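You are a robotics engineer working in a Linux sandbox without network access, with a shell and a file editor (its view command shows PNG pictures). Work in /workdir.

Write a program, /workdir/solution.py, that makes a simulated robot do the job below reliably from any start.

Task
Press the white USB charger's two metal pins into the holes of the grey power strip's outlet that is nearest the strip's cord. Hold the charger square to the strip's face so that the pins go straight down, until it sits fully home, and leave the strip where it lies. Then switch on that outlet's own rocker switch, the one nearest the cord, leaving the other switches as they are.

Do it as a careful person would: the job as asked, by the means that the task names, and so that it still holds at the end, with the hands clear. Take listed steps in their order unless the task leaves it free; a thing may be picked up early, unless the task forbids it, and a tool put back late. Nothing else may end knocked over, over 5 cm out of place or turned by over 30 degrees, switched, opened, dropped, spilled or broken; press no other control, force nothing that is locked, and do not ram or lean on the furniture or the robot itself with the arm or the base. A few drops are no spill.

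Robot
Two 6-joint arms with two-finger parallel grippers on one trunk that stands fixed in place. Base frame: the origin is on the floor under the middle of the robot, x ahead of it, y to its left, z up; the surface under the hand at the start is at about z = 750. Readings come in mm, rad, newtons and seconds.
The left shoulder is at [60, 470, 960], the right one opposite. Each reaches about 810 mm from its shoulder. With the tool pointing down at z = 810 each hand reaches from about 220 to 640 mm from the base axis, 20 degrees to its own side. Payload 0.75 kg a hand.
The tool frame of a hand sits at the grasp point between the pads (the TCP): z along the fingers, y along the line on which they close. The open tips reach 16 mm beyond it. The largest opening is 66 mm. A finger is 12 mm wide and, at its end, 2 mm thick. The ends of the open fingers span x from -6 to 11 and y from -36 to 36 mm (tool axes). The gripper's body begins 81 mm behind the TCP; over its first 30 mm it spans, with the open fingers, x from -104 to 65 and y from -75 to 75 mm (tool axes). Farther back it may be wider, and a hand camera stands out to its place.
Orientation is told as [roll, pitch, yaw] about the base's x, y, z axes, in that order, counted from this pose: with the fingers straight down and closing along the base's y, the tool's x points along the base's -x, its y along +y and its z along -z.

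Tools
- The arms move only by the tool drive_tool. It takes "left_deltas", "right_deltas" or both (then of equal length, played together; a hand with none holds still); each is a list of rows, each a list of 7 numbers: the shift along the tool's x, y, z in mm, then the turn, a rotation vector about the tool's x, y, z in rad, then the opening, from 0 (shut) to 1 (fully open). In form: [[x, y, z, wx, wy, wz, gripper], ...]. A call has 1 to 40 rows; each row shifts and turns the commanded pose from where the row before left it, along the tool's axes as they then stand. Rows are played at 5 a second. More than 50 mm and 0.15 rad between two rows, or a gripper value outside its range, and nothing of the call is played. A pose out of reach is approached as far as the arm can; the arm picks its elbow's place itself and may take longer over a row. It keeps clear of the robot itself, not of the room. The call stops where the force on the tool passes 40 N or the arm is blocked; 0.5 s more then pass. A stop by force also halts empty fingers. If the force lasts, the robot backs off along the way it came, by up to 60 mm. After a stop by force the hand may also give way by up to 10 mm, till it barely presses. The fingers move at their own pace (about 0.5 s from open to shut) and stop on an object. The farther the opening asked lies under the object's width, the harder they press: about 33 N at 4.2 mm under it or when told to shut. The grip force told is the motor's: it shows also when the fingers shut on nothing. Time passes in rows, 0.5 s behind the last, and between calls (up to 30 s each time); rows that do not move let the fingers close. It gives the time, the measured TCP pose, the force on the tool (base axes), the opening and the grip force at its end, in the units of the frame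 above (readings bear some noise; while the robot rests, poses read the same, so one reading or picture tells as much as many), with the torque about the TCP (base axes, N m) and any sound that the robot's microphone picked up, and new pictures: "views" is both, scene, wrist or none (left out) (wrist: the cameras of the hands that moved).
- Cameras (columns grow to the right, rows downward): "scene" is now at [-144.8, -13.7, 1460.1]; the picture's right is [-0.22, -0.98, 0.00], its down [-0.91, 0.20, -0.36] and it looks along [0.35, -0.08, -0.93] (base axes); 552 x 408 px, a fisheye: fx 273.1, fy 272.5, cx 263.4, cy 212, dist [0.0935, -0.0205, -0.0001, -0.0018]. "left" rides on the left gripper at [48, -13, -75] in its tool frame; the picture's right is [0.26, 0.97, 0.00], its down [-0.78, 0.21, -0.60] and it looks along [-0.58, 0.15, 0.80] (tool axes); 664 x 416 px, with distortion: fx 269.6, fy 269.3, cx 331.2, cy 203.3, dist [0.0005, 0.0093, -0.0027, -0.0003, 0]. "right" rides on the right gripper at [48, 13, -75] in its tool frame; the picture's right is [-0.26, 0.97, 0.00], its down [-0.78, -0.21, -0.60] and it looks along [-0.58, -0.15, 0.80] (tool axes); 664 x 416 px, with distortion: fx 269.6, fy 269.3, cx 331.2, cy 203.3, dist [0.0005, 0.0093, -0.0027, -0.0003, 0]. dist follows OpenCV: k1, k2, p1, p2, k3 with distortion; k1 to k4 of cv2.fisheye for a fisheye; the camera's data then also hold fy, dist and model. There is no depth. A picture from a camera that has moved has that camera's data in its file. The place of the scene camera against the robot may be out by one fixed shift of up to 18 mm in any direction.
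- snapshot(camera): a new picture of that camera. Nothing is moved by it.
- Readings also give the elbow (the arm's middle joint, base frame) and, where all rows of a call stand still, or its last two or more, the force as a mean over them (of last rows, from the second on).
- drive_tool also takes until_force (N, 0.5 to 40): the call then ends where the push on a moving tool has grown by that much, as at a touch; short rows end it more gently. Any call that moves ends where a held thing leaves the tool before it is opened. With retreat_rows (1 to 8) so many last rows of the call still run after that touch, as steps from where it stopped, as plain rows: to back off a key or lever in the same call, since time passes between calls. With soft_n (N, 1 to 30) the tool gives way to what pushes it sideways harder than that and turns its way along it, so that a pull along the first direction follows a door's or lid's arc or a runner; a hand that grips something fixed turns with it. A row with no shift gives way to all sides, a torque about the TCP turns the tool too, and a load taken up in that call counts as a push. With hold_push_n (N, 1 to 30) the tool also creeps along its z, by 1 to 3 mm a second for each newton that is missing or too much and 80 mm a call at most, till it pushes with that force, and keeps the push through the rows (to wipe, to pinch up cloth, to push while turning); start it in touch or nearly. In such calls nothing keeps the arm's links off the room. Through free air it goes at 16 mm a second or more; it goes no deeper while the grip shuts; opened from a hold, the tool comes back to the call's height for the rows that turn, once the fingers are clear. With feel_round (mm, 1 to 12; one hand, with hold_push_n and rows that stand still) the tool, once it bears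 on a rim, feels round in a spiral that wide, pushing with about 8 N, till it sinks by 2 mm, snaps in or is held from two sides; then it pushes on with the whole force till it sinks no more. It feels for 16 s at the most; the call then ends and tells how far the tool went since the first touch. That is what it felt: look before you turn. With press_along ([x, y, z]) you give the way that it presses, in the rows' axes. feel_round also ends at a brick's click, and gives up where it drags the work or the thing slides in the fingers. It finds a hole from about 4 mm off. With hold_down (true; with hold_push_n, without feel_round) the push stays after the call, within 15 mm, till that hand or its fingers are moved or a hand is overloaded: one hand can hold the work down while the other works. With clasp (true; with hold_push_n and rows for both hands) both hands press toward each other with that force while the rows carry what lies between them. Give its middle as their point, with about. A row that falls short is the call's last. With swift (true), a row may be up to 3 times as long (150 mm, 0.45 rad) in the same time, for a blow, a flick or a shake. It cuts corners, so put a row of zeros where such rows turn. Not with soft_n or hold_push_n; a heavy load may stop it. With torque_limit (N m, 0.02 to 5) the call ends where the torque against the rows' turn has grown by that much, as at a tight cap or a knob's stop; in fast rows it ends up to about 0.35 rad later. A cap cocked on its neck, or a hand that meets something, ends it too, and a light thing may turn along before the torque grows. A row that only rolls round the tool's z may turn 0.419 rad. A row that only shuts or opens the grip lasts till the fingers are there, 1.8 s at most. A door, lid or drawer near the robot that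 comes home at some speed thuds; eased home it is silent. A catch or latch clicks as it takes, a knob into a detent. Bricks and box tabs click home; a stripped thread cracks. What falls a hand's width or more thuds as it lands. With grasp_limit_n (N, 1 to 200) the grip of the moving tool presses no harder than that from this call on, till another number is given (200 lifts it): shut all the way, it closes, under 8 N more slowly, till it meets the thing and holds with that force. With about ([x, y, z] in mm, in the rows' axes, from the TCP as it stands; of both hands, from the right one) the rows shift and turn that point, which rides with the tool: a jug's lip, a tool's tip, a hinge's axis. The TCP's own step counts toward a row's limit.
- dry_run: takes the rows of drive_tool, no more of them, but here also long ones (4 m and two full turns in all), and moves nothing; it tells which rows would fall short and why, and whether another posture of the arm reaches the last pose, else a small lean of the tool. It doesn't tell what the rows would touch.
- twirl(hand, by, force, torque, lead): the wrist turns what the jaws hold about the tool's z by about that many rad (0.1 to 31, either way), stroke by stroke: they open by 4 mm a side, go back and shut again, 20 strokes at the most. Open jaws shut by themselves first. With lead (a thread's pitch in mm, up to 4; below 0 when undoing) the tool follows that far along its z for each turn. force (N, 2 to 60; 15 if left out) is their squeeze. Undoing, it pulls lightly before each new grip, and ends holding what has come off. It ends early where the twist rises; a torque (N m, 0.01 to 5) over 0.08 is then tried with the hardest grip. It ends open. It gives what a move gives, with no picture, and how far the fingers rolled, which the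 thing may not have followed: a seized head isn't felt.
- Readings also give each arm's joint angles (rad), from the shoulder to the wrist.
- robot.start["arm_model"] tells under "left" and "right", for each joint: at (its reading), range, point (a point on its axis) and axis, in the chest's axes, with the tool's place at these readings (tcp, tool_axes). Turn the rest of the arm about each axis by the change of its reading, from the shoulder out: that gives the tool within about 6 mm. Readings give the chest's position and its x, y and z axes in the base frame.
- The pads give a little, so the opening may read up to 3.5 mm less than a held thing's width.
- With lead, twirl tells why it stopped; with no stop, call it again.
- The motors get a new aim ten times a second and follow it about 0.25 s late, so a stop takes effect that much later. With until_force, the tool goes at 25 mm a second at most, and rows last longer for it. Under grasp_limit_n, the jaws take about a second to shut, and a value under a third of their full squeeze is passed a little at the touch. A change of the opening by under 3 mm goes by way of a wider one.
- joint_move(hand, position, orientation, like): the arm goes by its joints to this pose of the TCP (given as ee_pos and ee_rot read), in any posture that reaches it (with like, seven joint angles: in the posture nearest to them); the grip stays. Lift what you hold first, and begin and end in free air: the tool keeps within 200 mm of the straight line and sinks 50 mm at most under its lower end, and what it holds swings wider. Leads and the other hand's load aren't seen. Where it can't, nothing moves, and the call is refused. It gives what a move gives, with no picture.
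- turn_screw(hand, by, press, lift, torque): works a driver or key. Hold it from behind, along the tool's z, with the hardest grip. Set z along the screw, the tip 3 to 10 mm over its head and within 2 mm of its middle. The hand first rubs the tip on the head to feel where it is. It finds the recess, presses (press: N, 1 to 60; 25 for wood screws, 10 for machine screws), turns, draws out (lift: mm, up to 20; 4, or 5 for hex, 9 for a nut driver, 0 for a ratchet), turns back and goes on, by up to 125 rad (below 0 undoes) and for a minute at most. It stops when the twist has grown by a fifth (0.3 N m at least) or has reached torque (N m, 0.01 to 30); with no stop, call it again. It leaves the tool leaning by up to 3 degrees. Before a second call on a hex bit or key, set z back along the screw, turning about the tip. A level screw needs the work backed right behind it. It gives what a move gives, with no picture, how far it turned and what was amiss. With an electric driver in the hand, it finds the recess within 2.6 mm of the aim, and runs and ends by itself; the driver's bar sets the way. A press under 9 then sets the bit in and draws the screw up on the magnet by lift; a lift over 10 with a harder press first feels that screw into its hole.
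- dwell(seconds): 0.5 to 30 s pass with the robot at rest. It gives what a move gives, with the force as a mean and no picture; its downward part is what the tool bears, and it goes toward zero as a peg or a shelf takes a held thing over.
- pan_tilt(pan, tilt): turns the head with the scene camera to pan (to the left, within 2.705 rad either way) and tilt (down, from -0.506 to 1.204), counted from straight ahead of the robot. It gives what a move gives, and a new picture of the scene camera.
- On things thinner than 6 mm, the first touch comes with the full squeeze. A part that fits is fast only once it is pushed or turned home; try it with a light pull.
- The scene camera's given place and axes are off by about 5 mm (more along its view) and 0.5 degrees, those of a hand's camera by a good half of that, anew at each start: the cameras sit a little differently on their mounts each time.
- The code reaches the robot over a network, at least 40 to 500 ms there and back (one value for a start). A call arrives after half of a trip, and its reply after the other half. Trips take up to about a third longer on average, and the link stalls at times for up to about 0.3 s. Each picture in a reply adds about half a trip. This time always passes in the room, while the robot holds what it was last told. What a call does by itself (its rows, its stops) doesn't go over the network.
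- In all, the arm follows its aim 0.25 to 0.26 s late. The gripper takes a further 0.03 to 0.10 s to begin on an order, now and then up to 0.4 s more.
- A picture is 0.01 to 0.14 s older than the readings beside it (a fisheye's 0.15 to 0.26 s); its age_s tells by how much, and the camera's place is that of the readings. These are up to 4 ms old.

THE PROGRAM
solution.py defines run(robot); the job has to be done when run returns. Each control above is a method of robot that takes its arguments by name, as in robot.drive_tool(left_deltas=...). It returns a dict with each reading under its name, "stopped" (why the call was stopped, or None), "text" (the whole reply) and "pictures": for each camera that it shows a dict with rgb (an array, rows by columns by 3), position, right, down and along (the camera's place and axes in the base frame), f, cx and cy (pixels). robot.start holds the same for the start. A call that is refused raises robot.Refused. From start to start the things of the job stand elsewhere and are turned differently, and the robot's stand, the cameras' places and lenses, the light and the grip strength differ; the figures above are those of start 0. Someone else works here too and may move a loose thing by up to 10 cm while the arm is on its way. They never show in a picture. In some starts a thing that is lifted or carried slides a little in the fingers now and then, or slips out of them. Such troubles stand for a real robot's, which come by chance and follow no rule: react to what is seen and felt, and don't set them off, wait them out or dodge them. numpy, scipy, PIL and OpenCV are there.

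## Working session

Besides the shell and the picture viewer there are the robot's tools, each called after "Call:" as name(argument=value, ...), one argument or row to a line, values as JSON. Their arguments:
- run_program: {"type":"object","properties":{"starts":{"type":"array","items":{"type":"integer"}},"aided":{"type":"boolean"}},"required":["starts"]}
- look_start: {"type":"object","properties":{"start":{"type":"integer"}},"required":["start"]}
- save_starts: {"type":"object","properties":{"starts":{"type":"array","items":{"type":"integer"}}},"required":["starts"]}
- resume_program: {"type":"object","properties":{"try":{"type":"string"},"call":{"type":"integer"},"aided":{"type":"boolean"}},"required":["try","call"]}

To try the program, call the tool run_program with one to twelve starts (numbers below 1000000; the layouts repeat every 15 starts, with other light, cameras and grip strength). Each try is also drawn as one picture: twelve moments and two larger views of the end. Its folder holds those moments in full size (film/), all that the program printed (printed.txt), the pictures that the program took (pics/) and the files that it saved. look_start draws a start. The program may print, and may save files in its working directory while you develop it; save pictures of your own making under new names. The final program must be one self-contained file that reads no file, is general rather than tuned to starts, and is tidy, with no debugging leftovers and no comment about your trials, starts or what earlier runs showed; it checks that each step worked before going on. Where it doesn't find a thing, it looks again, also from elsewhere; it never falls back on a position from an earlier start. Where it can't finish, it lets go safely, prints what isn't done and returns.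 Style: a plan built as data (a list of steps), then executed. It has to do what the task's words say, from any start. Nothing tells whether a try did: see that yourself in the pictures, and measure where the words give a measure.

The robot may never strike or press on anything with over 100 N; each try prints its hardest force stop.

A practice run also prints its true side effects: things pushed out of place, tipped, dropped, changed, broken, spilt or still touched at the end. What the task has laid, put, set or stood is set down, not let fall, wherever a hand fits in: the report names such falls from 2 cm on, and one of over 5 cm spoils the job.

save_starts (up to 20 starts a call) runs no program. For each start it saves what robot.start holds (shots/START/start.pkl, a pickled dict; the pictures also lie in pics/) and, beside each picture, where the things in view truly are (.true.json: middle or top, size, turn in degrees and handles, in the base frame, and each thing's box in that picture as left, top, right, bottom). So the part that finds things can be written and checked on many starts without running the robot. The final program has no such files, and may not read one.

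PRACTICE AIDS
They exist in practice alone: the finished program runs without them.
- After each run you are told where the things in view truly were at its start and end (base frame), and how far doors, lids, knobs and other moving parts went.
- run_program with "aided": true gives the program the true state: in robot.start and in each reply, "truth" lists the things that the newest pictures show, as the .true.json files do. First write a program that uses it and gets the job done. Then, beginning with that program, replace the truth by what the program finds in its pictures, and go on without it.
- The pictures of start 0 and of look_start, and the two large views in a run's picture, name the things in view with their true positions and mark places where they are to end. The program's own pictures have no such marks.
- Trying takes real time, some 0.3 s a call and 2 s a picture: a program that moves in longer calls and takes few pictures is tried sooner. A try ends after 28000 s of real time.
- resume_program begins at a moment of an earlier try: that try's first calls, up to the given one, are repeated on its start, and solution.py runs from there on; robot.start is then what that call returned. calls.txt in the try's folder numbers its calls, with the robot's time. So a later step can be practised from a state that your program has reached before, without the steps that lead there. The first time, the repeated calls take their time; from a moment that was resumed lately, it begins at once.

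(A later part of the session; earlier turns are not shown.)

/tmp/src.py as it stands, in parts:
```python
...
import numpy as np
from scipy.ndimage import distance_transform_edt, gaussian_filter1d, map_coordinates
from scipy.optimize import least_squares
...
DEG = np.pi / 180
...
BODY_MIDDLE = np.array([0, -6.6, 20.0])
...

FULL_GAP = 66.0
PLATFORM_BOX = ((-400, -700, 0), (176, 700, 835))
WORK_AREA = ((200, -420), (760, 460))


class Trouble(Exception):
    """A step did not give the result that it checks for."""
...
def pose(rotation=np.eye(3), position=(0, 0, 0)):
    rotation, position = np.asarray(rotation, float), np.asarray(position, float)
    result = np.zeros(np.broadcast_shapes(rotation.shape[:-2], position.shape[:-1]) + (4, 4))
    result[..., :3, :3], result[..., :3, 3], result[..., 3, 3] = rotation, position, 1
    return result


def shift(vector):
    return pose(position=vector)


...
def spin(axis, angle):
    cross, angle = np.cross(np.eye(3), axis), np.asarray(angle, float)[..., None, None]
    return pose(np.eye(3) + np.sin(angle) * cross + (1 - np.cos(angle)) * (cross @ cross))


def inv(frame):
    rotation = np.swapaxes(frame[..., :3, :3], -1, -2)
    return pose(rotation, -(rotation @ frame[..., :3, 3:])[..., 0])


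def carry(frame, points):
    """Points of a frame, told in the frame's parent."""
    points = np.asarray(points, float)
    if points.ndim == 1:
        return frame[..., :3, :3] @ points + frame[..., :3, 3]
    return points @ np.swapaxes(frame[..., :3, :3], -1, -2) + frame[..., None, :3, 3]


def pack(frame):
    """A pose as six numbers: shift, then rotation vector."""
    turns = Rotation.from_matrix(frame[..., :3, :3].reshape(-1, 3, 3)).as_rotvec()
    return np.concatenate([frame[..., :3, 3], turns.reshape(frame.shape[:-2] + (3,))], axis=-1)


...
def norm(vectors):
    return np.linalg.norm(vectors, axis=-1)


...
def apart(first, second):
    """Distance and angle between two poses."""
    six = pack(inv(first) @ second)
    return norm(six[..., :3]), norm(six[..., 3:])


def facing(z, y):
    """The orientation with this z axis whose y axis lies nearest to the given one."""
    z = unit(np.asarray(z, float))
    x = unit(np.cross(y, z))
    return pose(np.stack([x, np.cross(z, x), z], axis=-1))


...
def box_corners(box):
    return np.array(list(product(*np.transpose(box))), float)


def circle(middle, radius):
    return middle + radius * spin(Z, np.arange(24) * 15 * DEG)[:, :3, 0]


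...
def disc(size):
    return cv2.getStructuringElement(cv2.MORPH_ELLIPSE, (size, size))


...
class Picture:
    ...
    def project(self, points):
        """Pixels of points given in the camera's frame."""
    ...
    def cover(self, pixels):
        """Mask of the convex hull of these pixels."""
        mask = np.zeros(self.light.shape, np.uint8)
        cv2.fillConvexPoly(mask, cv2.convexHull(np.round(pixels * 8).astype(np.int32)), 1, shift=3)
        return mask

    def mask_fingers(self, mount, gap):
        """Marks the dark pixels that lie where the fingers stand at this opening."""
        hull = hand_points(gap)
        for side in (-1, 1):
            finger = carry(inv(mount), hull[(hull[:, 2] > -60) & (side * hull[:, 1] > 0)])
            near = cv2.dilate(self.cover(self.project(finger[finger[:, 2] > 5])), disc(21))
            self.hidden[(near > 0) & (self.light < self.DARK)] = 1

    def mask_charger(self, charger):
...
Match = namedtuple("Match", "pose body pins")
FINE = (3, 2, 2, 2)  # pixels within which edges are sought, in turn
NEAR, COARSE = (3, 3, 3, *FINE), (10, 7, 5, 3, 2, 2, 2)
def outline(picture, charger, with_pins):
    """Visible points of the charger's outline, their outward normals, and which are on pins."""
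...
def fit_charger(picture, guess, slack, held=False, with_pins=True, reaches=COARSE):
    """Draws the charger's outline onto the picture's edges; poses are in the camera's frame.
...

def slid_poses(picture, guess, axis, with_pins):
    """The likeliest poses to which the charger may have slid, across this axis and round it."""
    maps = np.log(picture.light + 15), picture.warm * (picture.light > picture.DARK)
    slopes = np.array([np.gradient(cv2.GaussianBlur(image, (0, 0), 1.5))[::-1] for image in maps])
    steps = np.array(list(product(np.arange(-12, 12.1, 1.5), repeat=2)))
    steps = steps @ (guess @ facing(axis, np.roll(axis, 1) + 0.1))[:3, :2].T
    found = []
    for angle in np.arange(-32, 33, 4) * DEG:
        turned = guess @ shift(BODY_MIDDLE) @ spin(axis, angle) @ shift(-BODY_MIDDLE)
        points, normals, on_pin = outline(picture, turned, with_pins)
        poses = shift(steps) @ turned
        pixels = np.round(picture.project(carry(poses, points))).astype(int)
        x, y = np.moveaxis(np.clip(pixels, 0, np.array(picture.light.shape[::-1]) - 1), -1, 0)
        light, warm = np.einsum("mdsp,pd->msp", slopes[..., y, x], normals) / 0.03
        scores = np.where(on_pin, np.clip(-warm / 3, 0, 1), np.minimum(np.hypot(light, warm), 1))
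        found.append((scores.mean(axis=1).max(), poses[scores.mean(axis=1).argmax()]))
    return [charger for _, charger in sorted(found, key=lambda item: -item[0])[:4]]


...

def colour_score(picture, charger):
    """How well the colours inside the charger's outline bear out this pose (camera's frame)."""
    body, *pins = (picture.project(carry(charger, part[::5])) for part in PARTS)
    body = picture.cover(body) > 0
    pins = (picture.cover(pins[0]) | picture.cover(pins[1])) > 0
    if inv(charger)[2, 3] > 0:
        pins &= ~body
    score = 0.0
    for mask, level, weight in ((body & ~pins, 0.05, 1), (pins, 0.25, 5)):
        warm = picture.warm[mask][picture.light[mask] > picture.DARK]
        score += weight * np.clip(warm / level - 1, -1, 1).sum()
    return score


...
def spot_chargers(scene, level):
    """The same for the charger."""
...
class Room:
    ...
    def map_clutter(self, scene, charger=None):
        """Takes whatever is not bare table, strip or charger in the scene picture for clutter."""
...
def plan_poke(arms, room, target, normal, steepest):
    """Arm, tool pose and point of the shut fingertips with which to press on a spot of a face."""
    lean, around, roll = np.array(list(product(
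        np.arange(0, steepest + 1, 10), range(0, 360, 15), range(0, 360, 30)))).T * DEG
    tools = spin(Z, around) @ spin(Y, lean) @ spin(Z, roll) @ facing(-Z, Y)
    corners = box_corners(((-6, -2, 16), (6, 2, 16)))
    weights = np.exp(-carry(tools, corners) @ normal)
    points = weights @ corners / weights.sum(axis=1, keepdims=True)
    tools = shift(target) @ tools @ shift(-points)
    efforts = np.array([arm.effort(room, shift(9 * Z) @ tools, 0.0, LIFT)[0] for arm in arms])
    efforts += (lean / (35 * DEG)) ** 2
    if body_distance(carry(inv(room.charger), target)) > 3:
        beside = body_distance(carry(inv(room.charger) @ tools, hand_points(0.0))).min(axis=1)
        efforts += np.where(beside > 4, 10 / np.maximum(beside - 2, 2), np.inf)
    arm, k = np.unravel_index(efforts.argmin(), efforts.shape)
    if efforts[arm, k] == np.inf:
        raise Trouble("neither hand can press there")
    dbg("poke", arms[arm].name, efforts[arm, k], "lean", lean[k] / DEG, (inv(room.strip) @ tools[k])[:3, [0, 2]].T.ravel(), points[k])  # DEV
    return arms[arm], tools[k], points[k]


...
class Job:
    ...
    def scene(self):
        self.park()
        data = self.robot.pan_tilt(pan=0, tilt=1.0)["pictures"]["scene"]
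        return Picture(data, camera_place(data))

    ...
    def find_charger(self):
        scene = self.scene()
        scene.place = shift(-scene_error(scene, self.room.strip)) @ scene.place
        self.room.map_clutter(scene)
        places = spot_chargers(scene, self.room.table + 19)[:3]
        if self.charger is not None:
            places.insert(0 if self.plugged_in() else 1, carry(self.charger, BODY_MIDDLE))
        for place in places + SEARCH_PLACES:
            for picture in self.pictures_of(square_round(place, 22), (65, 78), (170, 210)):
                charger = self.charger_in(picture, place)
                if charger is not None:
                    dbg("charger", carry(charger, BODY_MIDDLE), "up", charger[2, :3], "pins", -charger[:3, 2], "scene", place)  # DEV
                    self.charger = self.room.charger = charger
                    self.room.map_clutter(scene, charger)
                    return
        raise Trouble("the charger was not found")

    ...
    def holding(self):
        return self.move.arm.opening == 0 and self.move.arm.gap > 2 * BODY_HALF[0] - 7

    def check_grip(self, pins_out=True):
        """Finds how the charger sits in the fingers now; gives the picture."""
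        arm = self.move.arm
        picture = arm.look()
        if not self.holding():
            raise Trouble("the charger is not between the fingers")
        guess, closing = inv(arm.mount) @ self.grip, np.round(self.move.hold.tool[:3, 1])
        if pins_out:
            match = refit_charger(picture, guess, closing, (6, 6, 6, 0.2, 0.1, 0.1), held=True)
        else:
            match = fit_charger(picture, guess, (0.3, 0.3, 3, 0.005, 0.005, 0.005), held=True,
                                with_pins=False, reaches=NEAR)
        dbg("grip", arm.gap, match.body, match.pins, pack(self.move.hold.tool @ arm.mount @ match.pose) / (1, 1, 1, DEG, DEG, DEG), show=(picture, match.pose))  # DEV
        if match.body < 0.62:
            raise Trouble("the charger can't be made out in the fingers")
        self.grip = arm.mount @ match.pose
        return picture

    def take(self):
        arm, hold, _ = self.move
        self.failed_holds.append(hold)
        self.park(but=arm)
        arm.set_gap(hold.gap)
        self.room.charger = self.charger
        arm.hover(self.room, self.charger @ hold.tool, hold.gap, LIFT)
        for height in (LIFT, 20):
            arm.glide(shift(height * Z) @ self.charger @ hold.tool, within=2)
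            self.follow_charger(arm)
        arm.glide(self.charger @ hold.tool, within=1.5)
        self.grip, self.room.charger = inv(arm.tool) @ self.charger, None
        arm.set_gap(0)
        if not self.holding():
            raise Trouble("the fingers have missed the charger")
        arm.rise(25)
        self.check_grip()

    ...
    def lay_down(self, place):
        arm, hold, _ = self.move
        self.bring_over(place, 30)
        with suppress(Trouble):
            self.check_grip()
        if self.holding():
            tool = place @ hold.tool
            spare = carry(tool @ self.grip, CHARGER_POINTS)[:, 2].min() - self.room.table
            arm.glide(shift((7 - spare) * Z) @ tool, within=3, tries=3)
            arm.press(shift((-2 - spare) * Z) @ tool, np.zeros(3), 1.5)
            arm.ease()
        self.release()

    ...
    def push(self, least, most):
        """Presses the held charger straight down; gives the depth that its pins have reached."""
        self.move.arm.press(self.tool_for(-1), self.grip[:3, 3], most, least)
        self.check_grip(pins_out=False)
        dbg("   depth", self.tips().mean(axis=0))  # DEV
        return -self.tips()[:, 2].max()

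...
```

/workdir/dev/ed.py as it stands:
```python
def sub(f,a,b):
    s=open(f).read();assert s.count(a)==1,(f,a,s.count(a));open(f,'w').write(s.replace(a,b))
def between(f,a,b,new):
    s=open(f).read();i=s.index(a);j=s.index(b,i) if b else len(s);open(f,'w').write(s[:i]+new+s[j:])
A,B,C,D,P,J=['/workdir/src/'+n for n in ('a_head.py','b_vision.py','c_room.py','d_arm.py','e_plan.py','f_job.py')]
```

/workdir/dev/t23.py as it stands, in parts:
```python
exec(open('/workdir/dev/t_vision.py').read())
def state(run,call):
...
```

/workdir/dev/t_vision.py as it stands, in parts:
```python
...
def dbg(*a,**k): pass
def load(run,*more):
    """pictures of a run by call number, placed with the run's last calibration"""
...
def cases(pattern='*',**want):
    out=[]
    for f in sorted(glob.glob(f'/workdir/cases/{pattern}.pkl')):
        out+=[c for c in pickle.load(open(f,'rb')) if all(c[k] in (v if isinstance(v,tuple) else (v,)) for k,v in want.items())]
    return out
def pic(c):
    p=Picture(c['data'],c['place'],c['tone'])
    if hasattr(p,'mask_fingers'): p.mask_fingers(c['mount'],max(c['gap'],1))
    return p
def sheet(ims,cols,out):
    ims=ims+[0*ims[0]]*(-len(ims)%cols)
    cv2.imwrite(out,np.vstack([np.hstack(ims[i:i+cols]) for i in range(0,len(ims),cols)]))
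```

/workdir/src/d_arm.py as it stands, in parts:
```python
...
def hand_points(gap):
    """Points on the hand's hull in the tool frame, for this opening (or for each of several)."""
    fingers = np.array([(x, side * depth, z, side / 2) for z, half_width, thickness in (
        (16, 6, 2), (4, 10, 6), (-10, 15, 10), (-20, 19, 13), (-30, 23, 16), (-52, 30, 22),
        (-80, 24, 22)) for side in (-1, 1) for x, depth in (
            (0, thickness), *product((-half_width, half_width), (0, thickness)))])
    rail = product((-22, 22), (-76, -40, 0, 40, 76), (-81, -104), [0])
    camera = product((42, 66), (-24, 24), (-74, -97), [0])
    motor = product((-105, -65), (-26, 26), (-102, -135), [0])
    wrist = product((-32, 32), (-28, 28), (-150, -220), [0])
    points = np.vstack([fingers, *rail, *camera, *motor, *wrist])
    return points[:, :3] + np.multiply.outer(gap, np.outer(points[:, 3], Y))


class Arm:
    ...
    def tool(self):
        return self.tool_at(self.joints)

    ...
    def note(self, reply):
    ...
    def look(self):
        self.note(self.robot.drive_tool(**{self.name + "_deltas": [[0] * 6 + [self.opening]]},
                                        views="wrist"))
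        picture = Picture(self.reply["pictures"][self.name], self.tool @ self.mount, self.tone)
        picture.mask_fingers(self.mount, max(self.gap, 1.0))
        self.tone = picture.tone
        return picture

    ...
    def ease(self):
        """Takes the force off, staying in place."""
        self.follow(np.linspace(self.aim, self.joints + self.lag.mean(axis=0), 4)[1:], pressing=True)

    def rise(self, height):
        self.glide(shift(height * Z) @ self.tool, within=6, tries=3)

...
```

View /tmp/m.png

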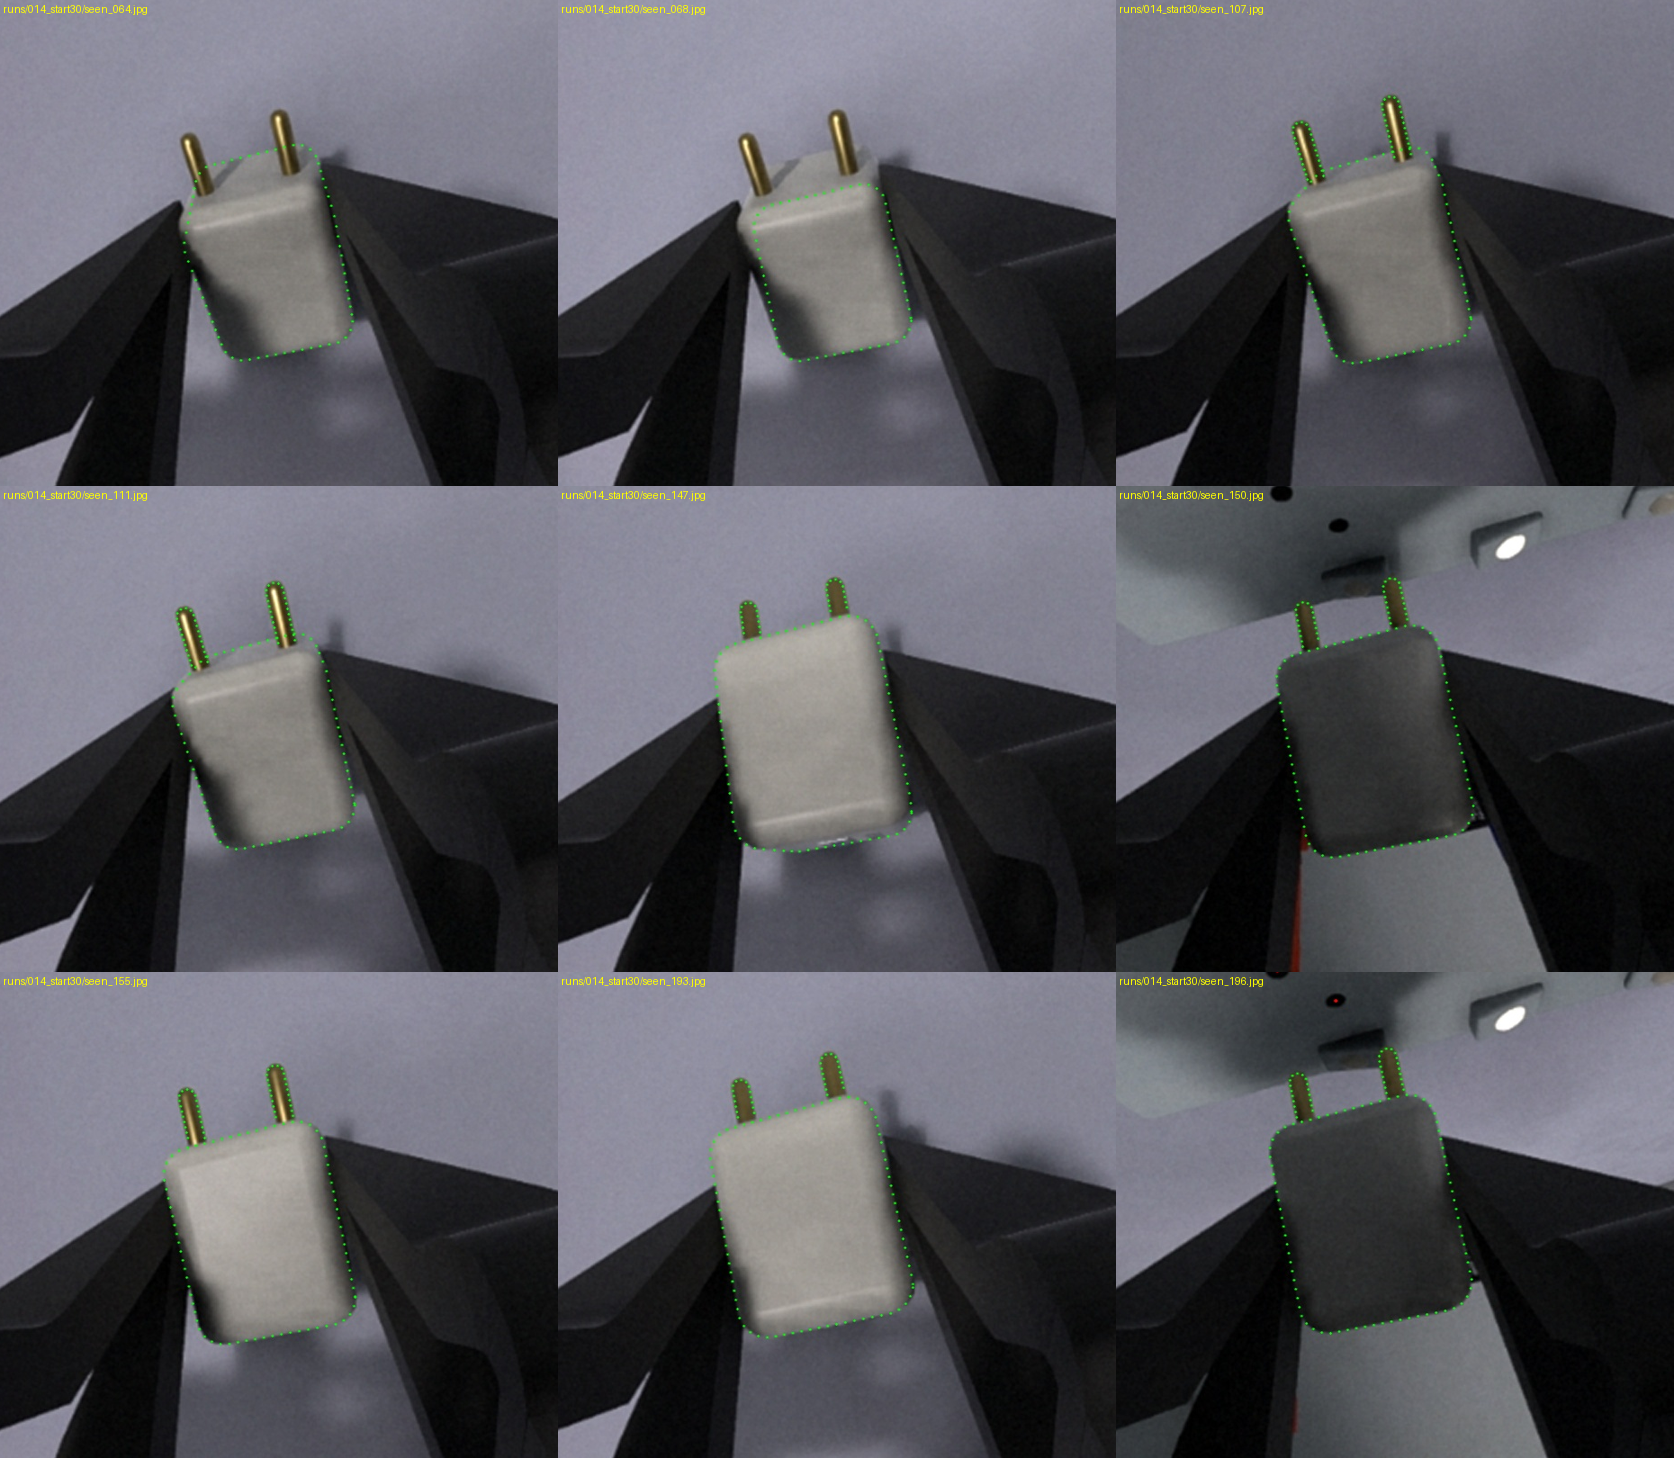

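```bash
cd /workdir; cat > dev/t25.py <<'E'
exec(open('/workdir/dev/t_vision.py').read())
import re
ims=[]
for run in ['014_start35','013_start26','013_start16','014_start30','014_start33','014_start34','014_start37','014_start40']:
    P,st,L=load(run)
    T=open(f'/workdir/runs/{run}/debug.txt').read()
    n=int(re.search(r'\[(\d+)\] before poke',T)[1])
    f,r,a=P[n];p=f();a.note(r)
    print(run,a.name,re.search(r'poked (.*)',T)[1],'mount',pack(inv(a.given_mount)@a.mount)[:3],'q',a.joints,re.search(r'\] poke (.*)',T)[1][:60])
    k=8
    c=p.project(carry(inv(a.mount),np.array([0,0,16.])))
    x,y=c.astype(int)
    im=cv2.resize(np.clip(p.rgb[y-25:y+25,x-25:x+25]*1.8,0,255).astype(np.uint8)[...,::-1],None,fx=k,fy=k,interpolation=cv2.INTER_CUBIC)
    for q in p.project(carry(inv(a.mount),box_corners(((-6,-2,16),(6,2,16))))): cv2.circle(im,tuple(int(v) for v in (q-(x-25,y-25)+.5)*k),3,(0,255,0),-1)
    cv2.putText(im,run,(5,15),0,.5,(0,255,255));ims.append(im)
sheet(ims,4,'/tmp/m.png')
E
python3 dev/t25.py
```

```text
014_start35 right [  4.14 -39.91  -1.17] mount [ 0.92  0.33 -0.48] q [ 0.94  0.84  1.07  0.22  0.95 -2.43] right 3.57 lean 20.00 [ 0.98 -0.09  0.17  0.19  0.28 -0.94] 
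013_start26 right [  6.87 -37.25   3.38] mount [ 0.66 -1.01  5.27] q [0.77 0.66 1.42 0.13 0.73 0.63] right 3.28 lean 20.00 [-0.98 -0.07 -0.17  0.14  0.31 -0.94] 
013_start16 right [  6.39 -36.71   3.56] mount [ 3.97 -1.05 -1.56] q [0.83 0.51 1.69 0.37 0.75 0.63] right 3.13 lean 20.00 [-1.   -0.01  0.   -0.    0.34 -0.94] 
014_start30 right [  6.73 -37.47   4.25] mount [-2.4  -1.54 -5.79] q [0.87 0.72 1.29 0.41 1.14 0.04] right 3.22 lean 20.00 [-1.    0.02  0.    0.01  0.34 -0.94] 
014_start33 left [  5.75 -37.49   4.51] mount [ 1.65  0.21 -2.5 ] q [ 0.94  0.57  1.58 -0.33  1.09  0.89] left 3.26 lean 20.00 [-0.98 -0.06 -0.17  0.14  0.31 -0.94] [
014_start34 left [  7.54 -37.87   3.87] mount [ 2.49  0.96 -4.08] q [ 1.03  0.63  1.47 -0.3   1.13  0.95] left 3.25 lean 20.00 [-0.99 -0.01 -0.17  0.16  0.3  -0.94] [
014_start37 right [  5.39 -37.47   3.27] mount [-2.43  0.98  1.45] q [0.99 0.85 1.06 0.32 1.04 0.61] right 3.34 lean 20.00 [-1.    0.04  0.    0.01  0.34 -0.94] 
014_start40 right [  6.02 -36.99   4.7 ] mount [0.71 2.48 1.63] q [0.97 0.63 1.46 0.37 0.87 0.52] right 3.27 lean 20.00 [-1.   -0.05  0.   -0.02  0.34 -0.94] 
```

View /tmp/m.png

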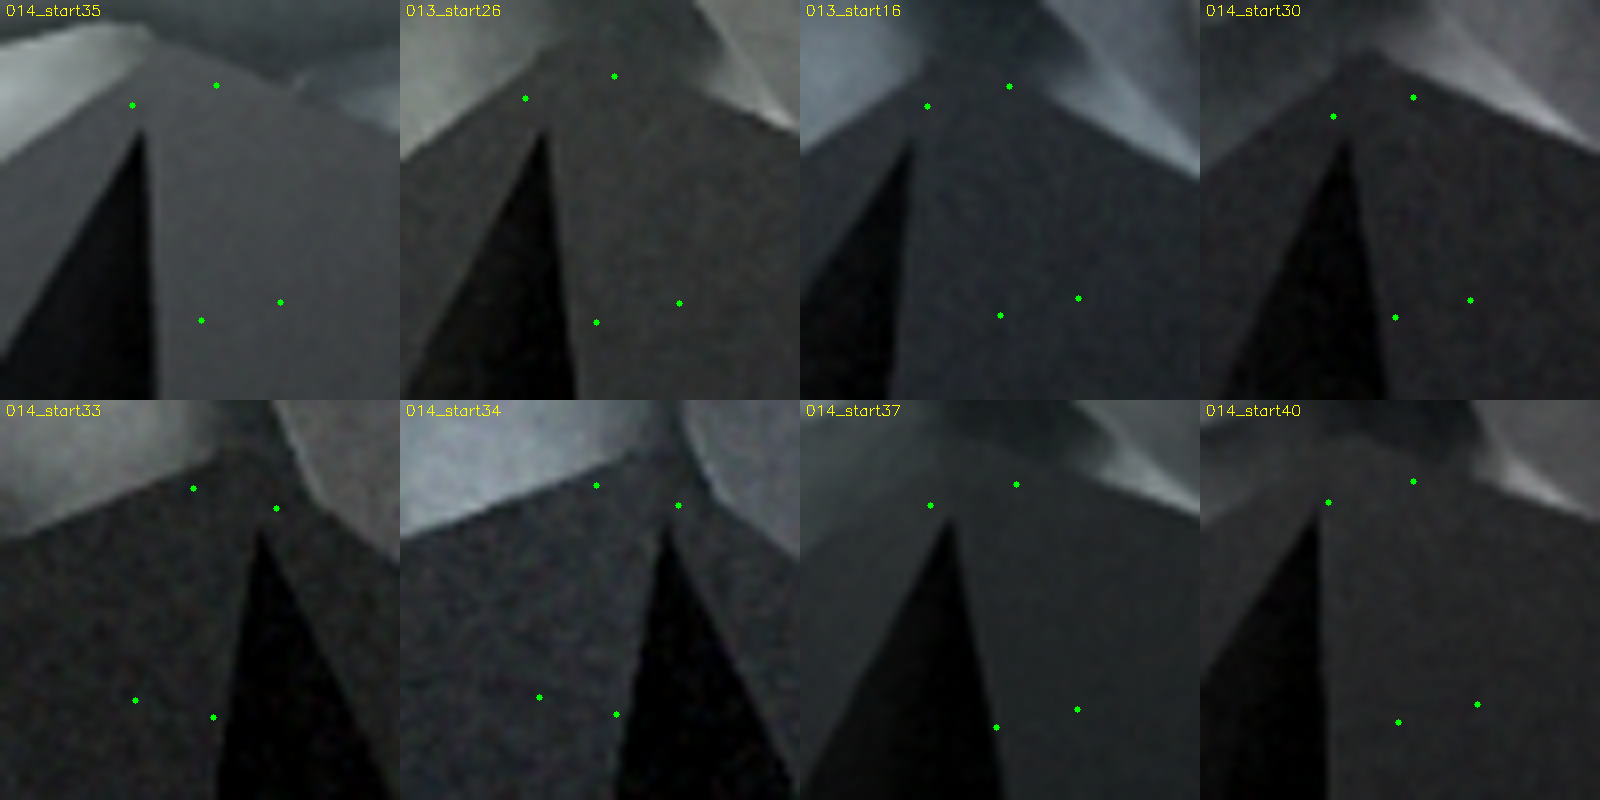

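```bash
cd /workdir; python3 - <<'E'
exec(open('dev/ed.py').read())
sub(D,'''    fingers = np.array([(x, side * depth, z, side / 2) for z, half_width, thickness in (
        (16, 6, 2), (4, 10, 6), (-10, 15, 10), (-20, 19, 13), (-30, 23, 16), (-52, 30, 22),
        (-80, 24, 22)) for side in (-1, 1) for x, depth in (
            (0, thickness), *product((-half_width, half_width), (0, thickness)))])
''','''    fingers = np.array([(x, side * depth, z, side / 2) for z, back, front, thickness in FINGER
                        for side in (-1, 1)
                        for x, depth in ((0, thickness), *product((back, front), (0, thickness)))])
''')
sub(A,'''FULL_GAP = 66.0
''','''FULL_GAP = 66.0
FINGER = ((16, -3.5, 8.5, 2), (4, -8, 12, 6), (-10, -14, 16, 10), (-20, -19, 19, 13),
          (-30, -23, 23, 16), (-52, -30, 30, 22), (-80, -24, 24, 22))  # z, x from and to, thickness
''')
sub(P,"corners = box_corners(((-6, -2, 16), (6, 2, 16)))","""z, back, front, thickness = FINGER[0]
    corners = box_corners(((back, -thickness, z), (front, thickness, z)))""")
E
cat > dev/t26.py <<'E'
exec(open('/workdir/dev/t_vision.py').read())
ims=[]
for run,ns in [('014_start35',(145,)),('014_start30',(57,193)),('014_start34',(54,)),('013_start26',(222,101))]:
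    P,st,L=load(run)
    for n in ns:
        n=min(P,key=lambda k:abs(k-n))
        f,r,a=P[n];p=f();a.note(r)
        im=np.clip(p.rgb*1.8,0,255).astype(np.uint8)[...,::-1].copy()
        hull=hand_points(max(a.gap,1.))
        for side in (-1,1):
            finger = carry(inv(a.mount), hull[(hull[:, 2] > -60) & (side * hull[:, 1] > 0)])
            m=p.cover(p.project(finger[finger[:, 2] > 5]))
            im[(m>0)&(cv2.erode(m,disc(3))==0)]=(0,255,0)
        cv2.putText(im,f'{run} {n} {a.gap}',(5,15),0,.5,(0,255,255));ims.append(im)
sheet(ims,2,'/tmp/m.png')
E
python3 dev/t26.py
```

```text
(no output)
```

View /tmp/m.png

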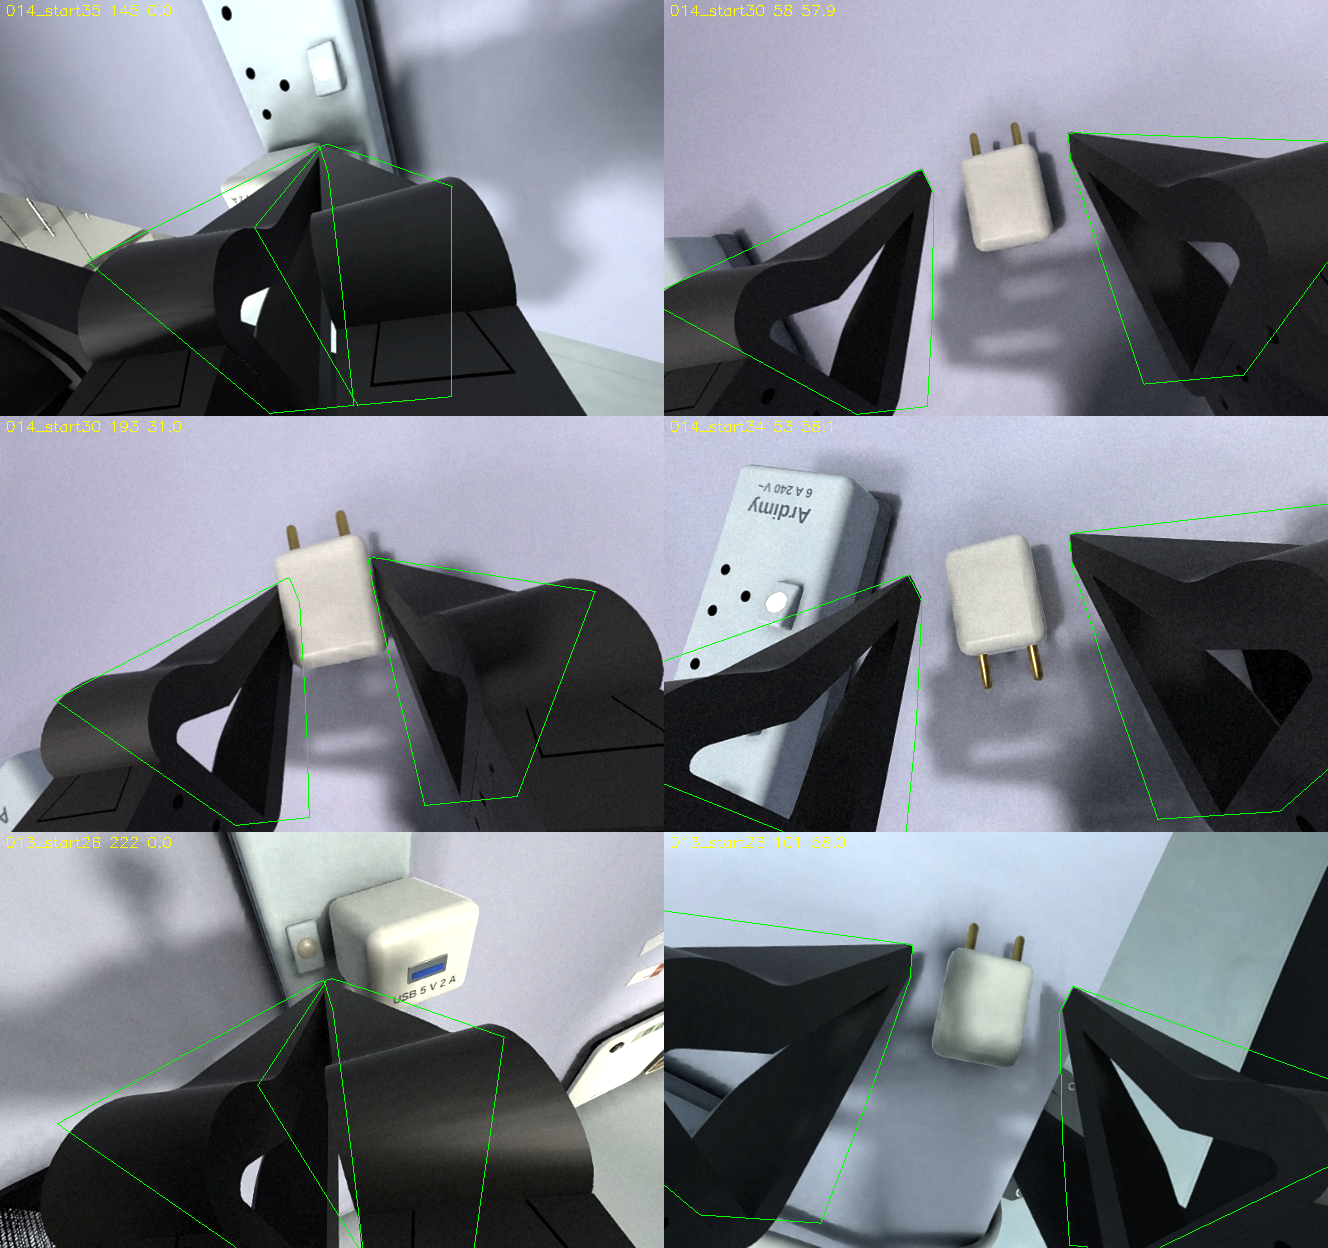

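```bash
cd /workdir; python3 - <<'E'
exec(open('dev/ed.py').read())
sub(B,'''            near = cv2.dilate(self.cover(self.project(finger[finger[:, 2] > 5])), disc(21))
            self.hidden[(near > 0) & (self.light < self.DARK)] = 1
''','''            core = self.cover(self.project(finger[finger[:, 2] > 5]))
            self.hidden[self.light < self.DARK * (cv2.dilate(core, disc(21)) + 0.5 * core)] = 1
''')
between(B,'def slid_poses(','def colour_score(','''def slid_poses(picture, guess, axis, with_pins, span):
    """The likeliest poses to which the charger may have slid, across this axis and round it."""
    maps = np.log(picture.light + 15), picture.warm * (picture.light > picture.DARK)
    slopes = np.array([np.gradient(cv2.GaussianBlur(image, (0, 0), 1.5))[::-1] for image in maps])
    steps = np.array(list(product(np.arange(-span, span + 1, 1.5), repeat=2)))
    steps = steps @ (guess @ facing(axis, np.roll(axis, 1) + 0.1))[:3, :2].T
    found, best = [], []
    for angle in np.arange(-3 * span, 3 * span + 1, 4) * DEG:
        turned = guess @ shift(BODY_MIDDLE) @ spin(axis, angle) @ shift(-BODY_MIDDLE)
        points, normals, on_pin = outline(picture, turned, with_pins)
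        poses = shift(steps) @ turned
        pixels = np.round(picture.project(carry(poses, points))).astype(int)
        x, y = np.moveaxis(np.clip(pixels, 0, np.array(picture.light.shape[::-1]) - 1), -1, 0)
        light, warm = np.einsum("mdsp,pd->msp", slopes[..., y, x], normals) / 0.03
        scores = np.where(on_pin, np.clip(-warm / 3, 0, 1), np.minimum(np.hypot(light, warm), 1))
        found.append(poses[scores.mean(axis=1).argmax()])
        best.append(scores.mean(axis=1).max())
    peaks = np.array(best) == maximum_filter1d(best, 3)
    return [found[k] for k in {*np.argsort(best)[-3:], *np.argsort(best * peaks)[-span // 4:]}]


def refit_charger(picture, guess, axis, slack, held=False, with_pins=True):
    """Fits the charger where it was, or else where it may have slid to."""
    match = fit_charger(picture, guess, slack, held, with_pins, FINE)
    if match.body > 0.85 and (match.pins > 0.6 or not with_pins):
        return match
    slid = slid_poses(picture, guess, axis, with_pins, 24 if held else 12)
    return max(match, *(fit_charger(picture, other, slack, held, with_pins, FINE) for other in slid),
               key=merit)


''')
sub(A,"from scipy.ndimage import distance_transform_edt, gaussian_filter1d, map_coordinates","from scipy.ndimage import (distance_transform_edt, gaussian_filter1d, map_coordinates,\n                           maximum_filter1d)")
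between(J,'    def check_grip(','    def take(','''    def check_grip(self, pressing=False):
        """Finds how the charger sits in the fingers now; gives the picture.

        While its pins are hidden in the outlet, only a clear slide along them is taken up.
        """
        arm = self.move.arm
        picture = arm.look()
        if not self.holding():
            raise Trouble("the charger is not between the fingers")
        guess, closing = inv(arm.mount) @ self.grip, np.round(self.move.hold.tool[:3, 1])
        match = refit_charger(picture, guess, closing, (6, 6, 6, 0.2, 0.1, 0.1), held=True)
        if pressing and match.pins < 0.8:
            match = fit_charger(picture, guess, (0.3, 0.3, 3, 0.005, 0.005, 0.005), held=True,
                                with_pins=False, reaches=NEAR)
        dbg("grip", arm.gap, match.body, match.pins, pack(self.move.hold.tool @ arm.mount @ match.pose) / (1, 1, 1, DEG, DEG, DEG), show=(picture, match.pose))  # DEV
        if match.body > (0.75 if pressing else 0.62):
            self.grip = arm.mount @ match.pose
        elif not pressing:
            raise Trouble("the charger can't be made out in the fingers")
        return picture

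''')
sub(J,"self.check_grip(pins_out=False)","self.check_grip(pressing=True)")
sub(J,'''        with suppress(Trouble):
            if self.push(0, 6) > 2:
                return
        self.misses += 1
        self.move.arm.ease()
        self.move.arm.rise(20)
        raise Trouble("the pins did not find the holes")
''','''        if self.push(0, 6) < 2:
            self.misses += 1
            self.move.arm.ease()
            self.move.arm.rise(20)
            raise Trouble("the pins did not find the holes")
''')
sub(J,'''        places = spot_chargers(scene, self.room.table + 19)[:3]
        if self.charger''','''        spots = spot_chargers(scene, self.room.table + 19)
        places = spots[:3]
        if self.charger''')
sub(J,'''                    self.room.map_clutter(scene, charger)
''','''                    for error in np.subtract(spots, carry(charger, BODY_MIDDLE)) if spots else ():
                        if norm(error) < 35 and abs(error[2]) < 5:
                            scene.place = shift(-error * (1, 1, 0)) @ scene.place
                    self.room.map_clutter(scene, charger)
''')
E
python3 dev/replay.py $(cd runs; ls -d 014_*)
cat > dev/t27.py <<'E'
exec(open('/workdir/dev/t_vision.py').read())
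t=time.time();n=0
for c in cases(caller='check_grip'):
    p=pic(c);guess=c['args'][0]
    old=Match(*c['result'])
    axis=c['args'][1] if c['fn']=='refit_charger' else X
    m=refit_charger(p,guess,axis,(6,6,6,.2,.1,.1),held=True);n+=1
    d,a=apart(old.pose@shift(BODY_MIDDLE),m.pose@shift(BODY_MIDDLE))
    if d>1 or a>2*DEG or c['fn']!='refit_charger' or m.body<0.75 or m.pins<0.6: print(c['run'],c['call'],c['fn'][:5],'old',np.array(old[1:]),'new',np.array(m[1:]),pack(inv(guess@shift(BODY_MIDDLE))@m.pose@shift(BODY_MIDDLE))/(1,1,1,DEG,DEG,DEG),'diff',round(d,1),round(a/DEG,1))
print(n,(time.time()-t)/n)
E
python3 dev/t27.py
```

```text
014_start30 52
014_start31 45
014_start33 41
014_start34 45
014_start35 39
014_start37 53
014_start40 38
014_start44 37
Still running in the background as job /tmp/bash_jobs.1000/195c55964222 (pid 4834).
```

```bash
cat /tmp/bash_jobs.1000/195c55964222/stdout | tail -n +9 | cut -c1-170
```

```text
011_start0 98 refit old [0.84 0.  ] new [0.84 0.  ] [-0.07 -0.02 -0.09  1.1   0.24 -0.41] diff 0.0 0.0
011_start0 105 refit old [0.9 0. ] new [0.9 0. ] [ 0.06  0.04  0.19 -0.7   0.24  0.05] diff 0.0 0.0
011_start3 59 refit old [0.84 0.  ] new [0.84 0.  ] [ 0.21 -0.24  0.66  0.67  0.03  0.39] diff 0.0 0.0
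011_start3 61 refit old [0.97 0.  ] new [0.97 0.  ] [-0.02  0.17  0.13  0.4  -0.06 -0.13] diff 0.0 0.0
011_start3 121 refit old [0.89 0.  ] new [0.89 0.  ] [-0.17  0.11 -0.03  0.44  0.06 -0.8 ] diff 0.0 0.0
011_start3 127 refit old [0.92 0.  ] new [0.92 0.  ] [ 0.07 -0.11 -0.    0.38  0.06  0.36] diff 0.0 0.0
011_start7 145 refit old [0.89 0.  ] new [0.9  0.05] [ 0.1  -0.05  0.09 -0.09 -0.1   0.5 ] diff 0.1 0.4
011_start7 151 refit old [0.91 0.  ] new [0.91 0.  ] [-0.06  0.01 -0.02  0.23  0.05 -0.44] diff 0.0 0.0
012_start17 167 refit old [0.53 1.  ] new [0.88 0.11] [ 0.05 -0.03  0.01  0.02  0.08  0.27] diff 6.6 25.8
012_start17 173 refit old [0.58 0.  ] new [0.88 0.  ] [ 0.53  7.77  4.55  8.88 -0.05 -0.53] diff 4.3 40.0
012_start19 179 refit old [0.53 0.75] new [0.82 0.02] [ 0.    0.15  0.06  0.2  -0.11  0.18] diff 4.2 24.6
012_start19 185 refit old [0.54 0.  ] new [0.89 0.  ] [ 0.26  5.01  2.92  9.24 -0.13 -0.51] diff 4.0 2.9
012_start19 297 refit old [0.86 0.04] new [0.86 0.05] [-0.16  0.22 -0.02  0.07 -0.03 -0.79] diff 0.0 0.1
012_start19 303 refit old [0.86 0.  ] new [0.86 0.  ] [ 0.07 -0.13 -0.    1.1   0.3   0.12] diff 0.0 0.0
012_start20 140 refit old [0.9 0. ] new [0.9 0.1] [-0.01  0.05  0.07  0.42 -0.12  0.04] diff 0.1 0.6
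012_start20 147 refit old [0.89 0.  ] new [0.89 0.  ] [-0.07 -0.15  0.11  1.43  0.29 -0.51] diff 0.0 0.0
012_start21 60 refit old [0.9 0. ] new [0.9 0. ] [-0.06  0.56  0.33  1.67 -0.    0.75] diff 0.1 0.2
012_start21 62 refit old [0.97 0.  ] new [0.97 0.  ] [-0.15 -0.11  0.2  -0.65 -0.12 -0.73] diff 0.0 0.0
012_start21 111 refit old [0.91 0.02] new [0.91 0.01] [-0.01  0.08  0.03  0.14 -0.18  0.1 ] diff 0.0 0.0
012_start21 118 refit old [0.89 0.  ] new [0.9 0. ] [-0.04  0.03  0.16 -0.2  -0.06  0.08] diff 0.0 0.2
012_start23 121 refit old [0.8 1. ] new [0.8  0.83] [-0.07 -0.22 -1.75 -0.81 -0.52  0.34] diff 0.4 2.2
012_start23 127 refit old [0.77 0.81] new [0.78 1.  ] [ 0.53 -0.47 -0.75  4.25  0.6   1.95] diff 0.9 4.1
012_start23 139 refit old [0.77 0.  ] new [0.76 0.01] [ 0.39 -0.03  0.05 -0.55 -0.7   1.82] diff 0.3 1.5
012_start23 147 refit old [0.86 0.  ] new [0.86 0.  ] [ 0.21 -0.59  0.28 -1.65 -0.02  0.68] diff 0.0 0.0
012_start24 108 refit old [0.92 0.  ] new [0.91 0.07] [ 0.02 -0.06  0.08  0.6  -0.04  0.14] diff 0.2 1.0
012_start24 115 refit old [0.93 0.  ] new [0.93 0.  ] [ 0.18  0.22  0.29 -0.65  0.52  0.49] diff 0.0 0.0
012_start25 122 refit old [0.86 0.07] new [0.86 0.11] [-0.26  0.29 -0.06 -0.16 -0.11 -1.1 ] diff 0.1 0.7
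012_start25 128 refit old [0.86 0.  ] new [0.86 0.  ] [ 0.11  0.11 -0.15  0.9  -0.07  0.5 ] diff 0.0 0.0
012_start26 122 refit old [0.55 1.  ] new [0.87 0.1 ] [ 0.04  0.03 -0.05  0.35  0.07  0.27] diff 5.8 26.2
012_start26 128 refit old [0.57 0.  ] new [0.88 0.  ] [ 0.6   7.07  3.86  9.6  -0.02 -0.03] diff 5.5 37.2
012_start27 126 refit old [0.89 0.1 ] new [0.89 0.13] [-0.1   0.21 -0.11  0.21 -0.11 -0.37] diff 0.2 1.1
012_start27 133 refit old [0.86 0.  ] new [0.86 0.  ] [-0.1   0.12 -0.04  0.39  0.02 -0.27] diff 0.0 0.0
012_start28 83 refit old [0.58 0.79] new [0.85 0.19] [-0.09  0.41  0.28 -2.06 -0.47  0.27] diff 4.5 26.1
012_start28 89 refit old [0.76 0.  ] new [0.79 0.  ] [ -0.55   6.63   0.12 -79.32   4.29  -3.29] diff 1.3 88.3
012_start29 126 refit old [0.85 0.  ] new [0.86 0.  ] [-0.35  0.98  1.07 -6.94  2.37 -3.8 ] diff 1.4 8.5
012_start29 131 refit old [0.85 0.  ] new [0.85 0.  ] [-0.03 -0.11  0.12  0.43  0.16 -0.46] diff 0.0 0.0
013_start16 113 fit_c old [0.86 0.  ] new [0.88 0.05] [-0.08  0.18 -0.15  0.9  -0.17 -0.18] diff 0.2 0.9
013_start16 119 fit_c old [0.88 0.  ] new [0.89 0.  ] [-0.04  0.06  0.12 -0.09 -0.34  0.03] diff 0.0 0.2
013_start17 108 fit_c old [0.89 0.  ] new [0.89 0.06] [-0.12  0.07 -0.01  0.23  0.   -0.54] diff 0.1 0.6
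013_start17 114 fit_c old [0.87 0.  ] new [0.86 0.  ] [-0.    0.02  0.17  0.35  0.04 -0.25] diff 0.1 0.4
013_start26 203 fit_c old [0.86 0.  ] new [0.86 0.09] [-0.1   0.04  0.04  0.54  0.05 -0.37] diff 0.1 0.6
013_start26 209 fit_c old [0.87 0.  ] new [0.85 0.  ] [ 0.12  0.04 -0.01  0.3  -0.04  0.57] diff 0.1 0.6
014_start30 64 refit old [0.83 0.  ] new [0.82 1.  ] [ -1.23 -16.16  -4.68  38.18  -0.12   0.73] diff 0.6 84.1
014_start30 68 refit old [0.76 0.  ] new [0.77 1.  ] [ 0.14  0.38  0.36 84.04 -0.25  1.56] diff 11.6 121.0
014_start30 214 fit_c old [0.9 0. ] new [0.9  0.01] [-0.02  0.1   0.06 -0.32  0.02 -0.3 ] diff 0.1 0.4
014_start30 220 fit_c old [0.83 0.  ] new [0.83 0.  ] [ 0.04  0.1   0.17 -0.21  0.21 -0.17] diff 0.1 0.3
014_start31 62 refit old [0.76 0.93] new [0.75 0.93] [  0.41 -10.61   0.71   3.65  -0.54  -0.37] diff 0.1 0.3
014_start31 148 fit_c old [0.84 0.  ] new [0.84 0.04] [-0.3   0.27  0.    0.62 -0.1  -1.28] diff 0.3 1.4
014_start31 154 fit_c old [0.84 0.  ] new [0.85 0.  ] [-0.15  0.01  0.51  0.05 -0.46 -1.02] diff 0.2 1.1
014_start33 60 refit old [0.89 0.  ] new [0.89 0.  ] [-0.74  0.37 -0.04  1.13 -0.48 -0.26] diff 0.0 0.0
014_start33 62 refit old [0.97 0.  ] new [0.97 0.  ] [-0.07  0.19  0.09  0.14 -0.06 -0.16] diff 0.0 0.0
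014_start33 125 fit_c old [0.92 0.  ] new [0.93 0.  ] [-0.05 -0.03  0.14  1.21 -0.21  0.06] diff 0.2 1.2
014_start33 130 fit_c old [0.91 0.  ] new [0.91 0.  ] [-0.03 -0.02 -0.07  0.75 -0.26 -0.05] diff 0.1 0.7
014_start34 103 refit old [0.67 0.5 ] new [0.94 0.92] [ -0.24 -16.58  -4.24  38.38  -0.67   0.59] diff 4.1 59.0
014_start34 108 refit old [0.73 0.38] new [0.81 1.  ] [-0.14 -2.46 -3.53 59.2   0.86  0.48] diff 3.8 59.1
014_start34 166 fit_c old [0.87 0.  ] new [0.87 0.05] [-0.08 -0.    0.06  0.05 -0.14 -0.18] diff 0.0 0.2
014_start34 173 fit_c old [0.87 0.  ] new [0.87 0.  ] [ 0.06 -0.02 -0.06  0.54 -0.04  0.04] diff 0.1 0.5
014_start35 120 fit_c old [0.87 0.  ] new [0.87 0.04] [-0.04  0.09  0.09 -0.24 -0.09  0.07] diff 0.1 0.3
014_start35 126 fit_c old [0.88 0.  ] new [0.9 0. ] [ 0.31  0.71  1.32 -6.46 -1.7   2.29] diff 1.2 7.0
014_start37 95 fit_c old [0.55 0.  ] new [0.87 0.03] [ 0.19 -1.3  -2.47  1.8  -0.02  1.35] diff 2.2 2.2
014_start37 98 refit old [0.72 0.03] new [0.87 0.12] [ 0.17 -1.32 -2.57  2.32  0.14  1.12] diff 2.3 12.5
014_start37 180 fit_c old [0.95 0.  ] new [0.93 0.02] [ 0.05  0.1   0.14 -0.69 -0.29  0.53] diff 0.2 0.9
014_start37 186 fit_c old [0.88 0.  ] new [0.91 0.  ] [ 0.21  0.29  0.61 -3.05 -0.95  1.84] diff 0.6 3.6
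014_start40 120 fit_c old [0.86 0.  ] new [0.88 0.12] [ 0.1  -0.12  0.    2.25  0.24  0.46] diff 0.4 2.3
014_start40 127 fit_c old [0.62 0.  ] new [0.85 0.  ] [ 0.13 -0.07  2.23 -0.1  -0.09  1.04] diff 1.4 1.0
245 1.2797401262789356
```

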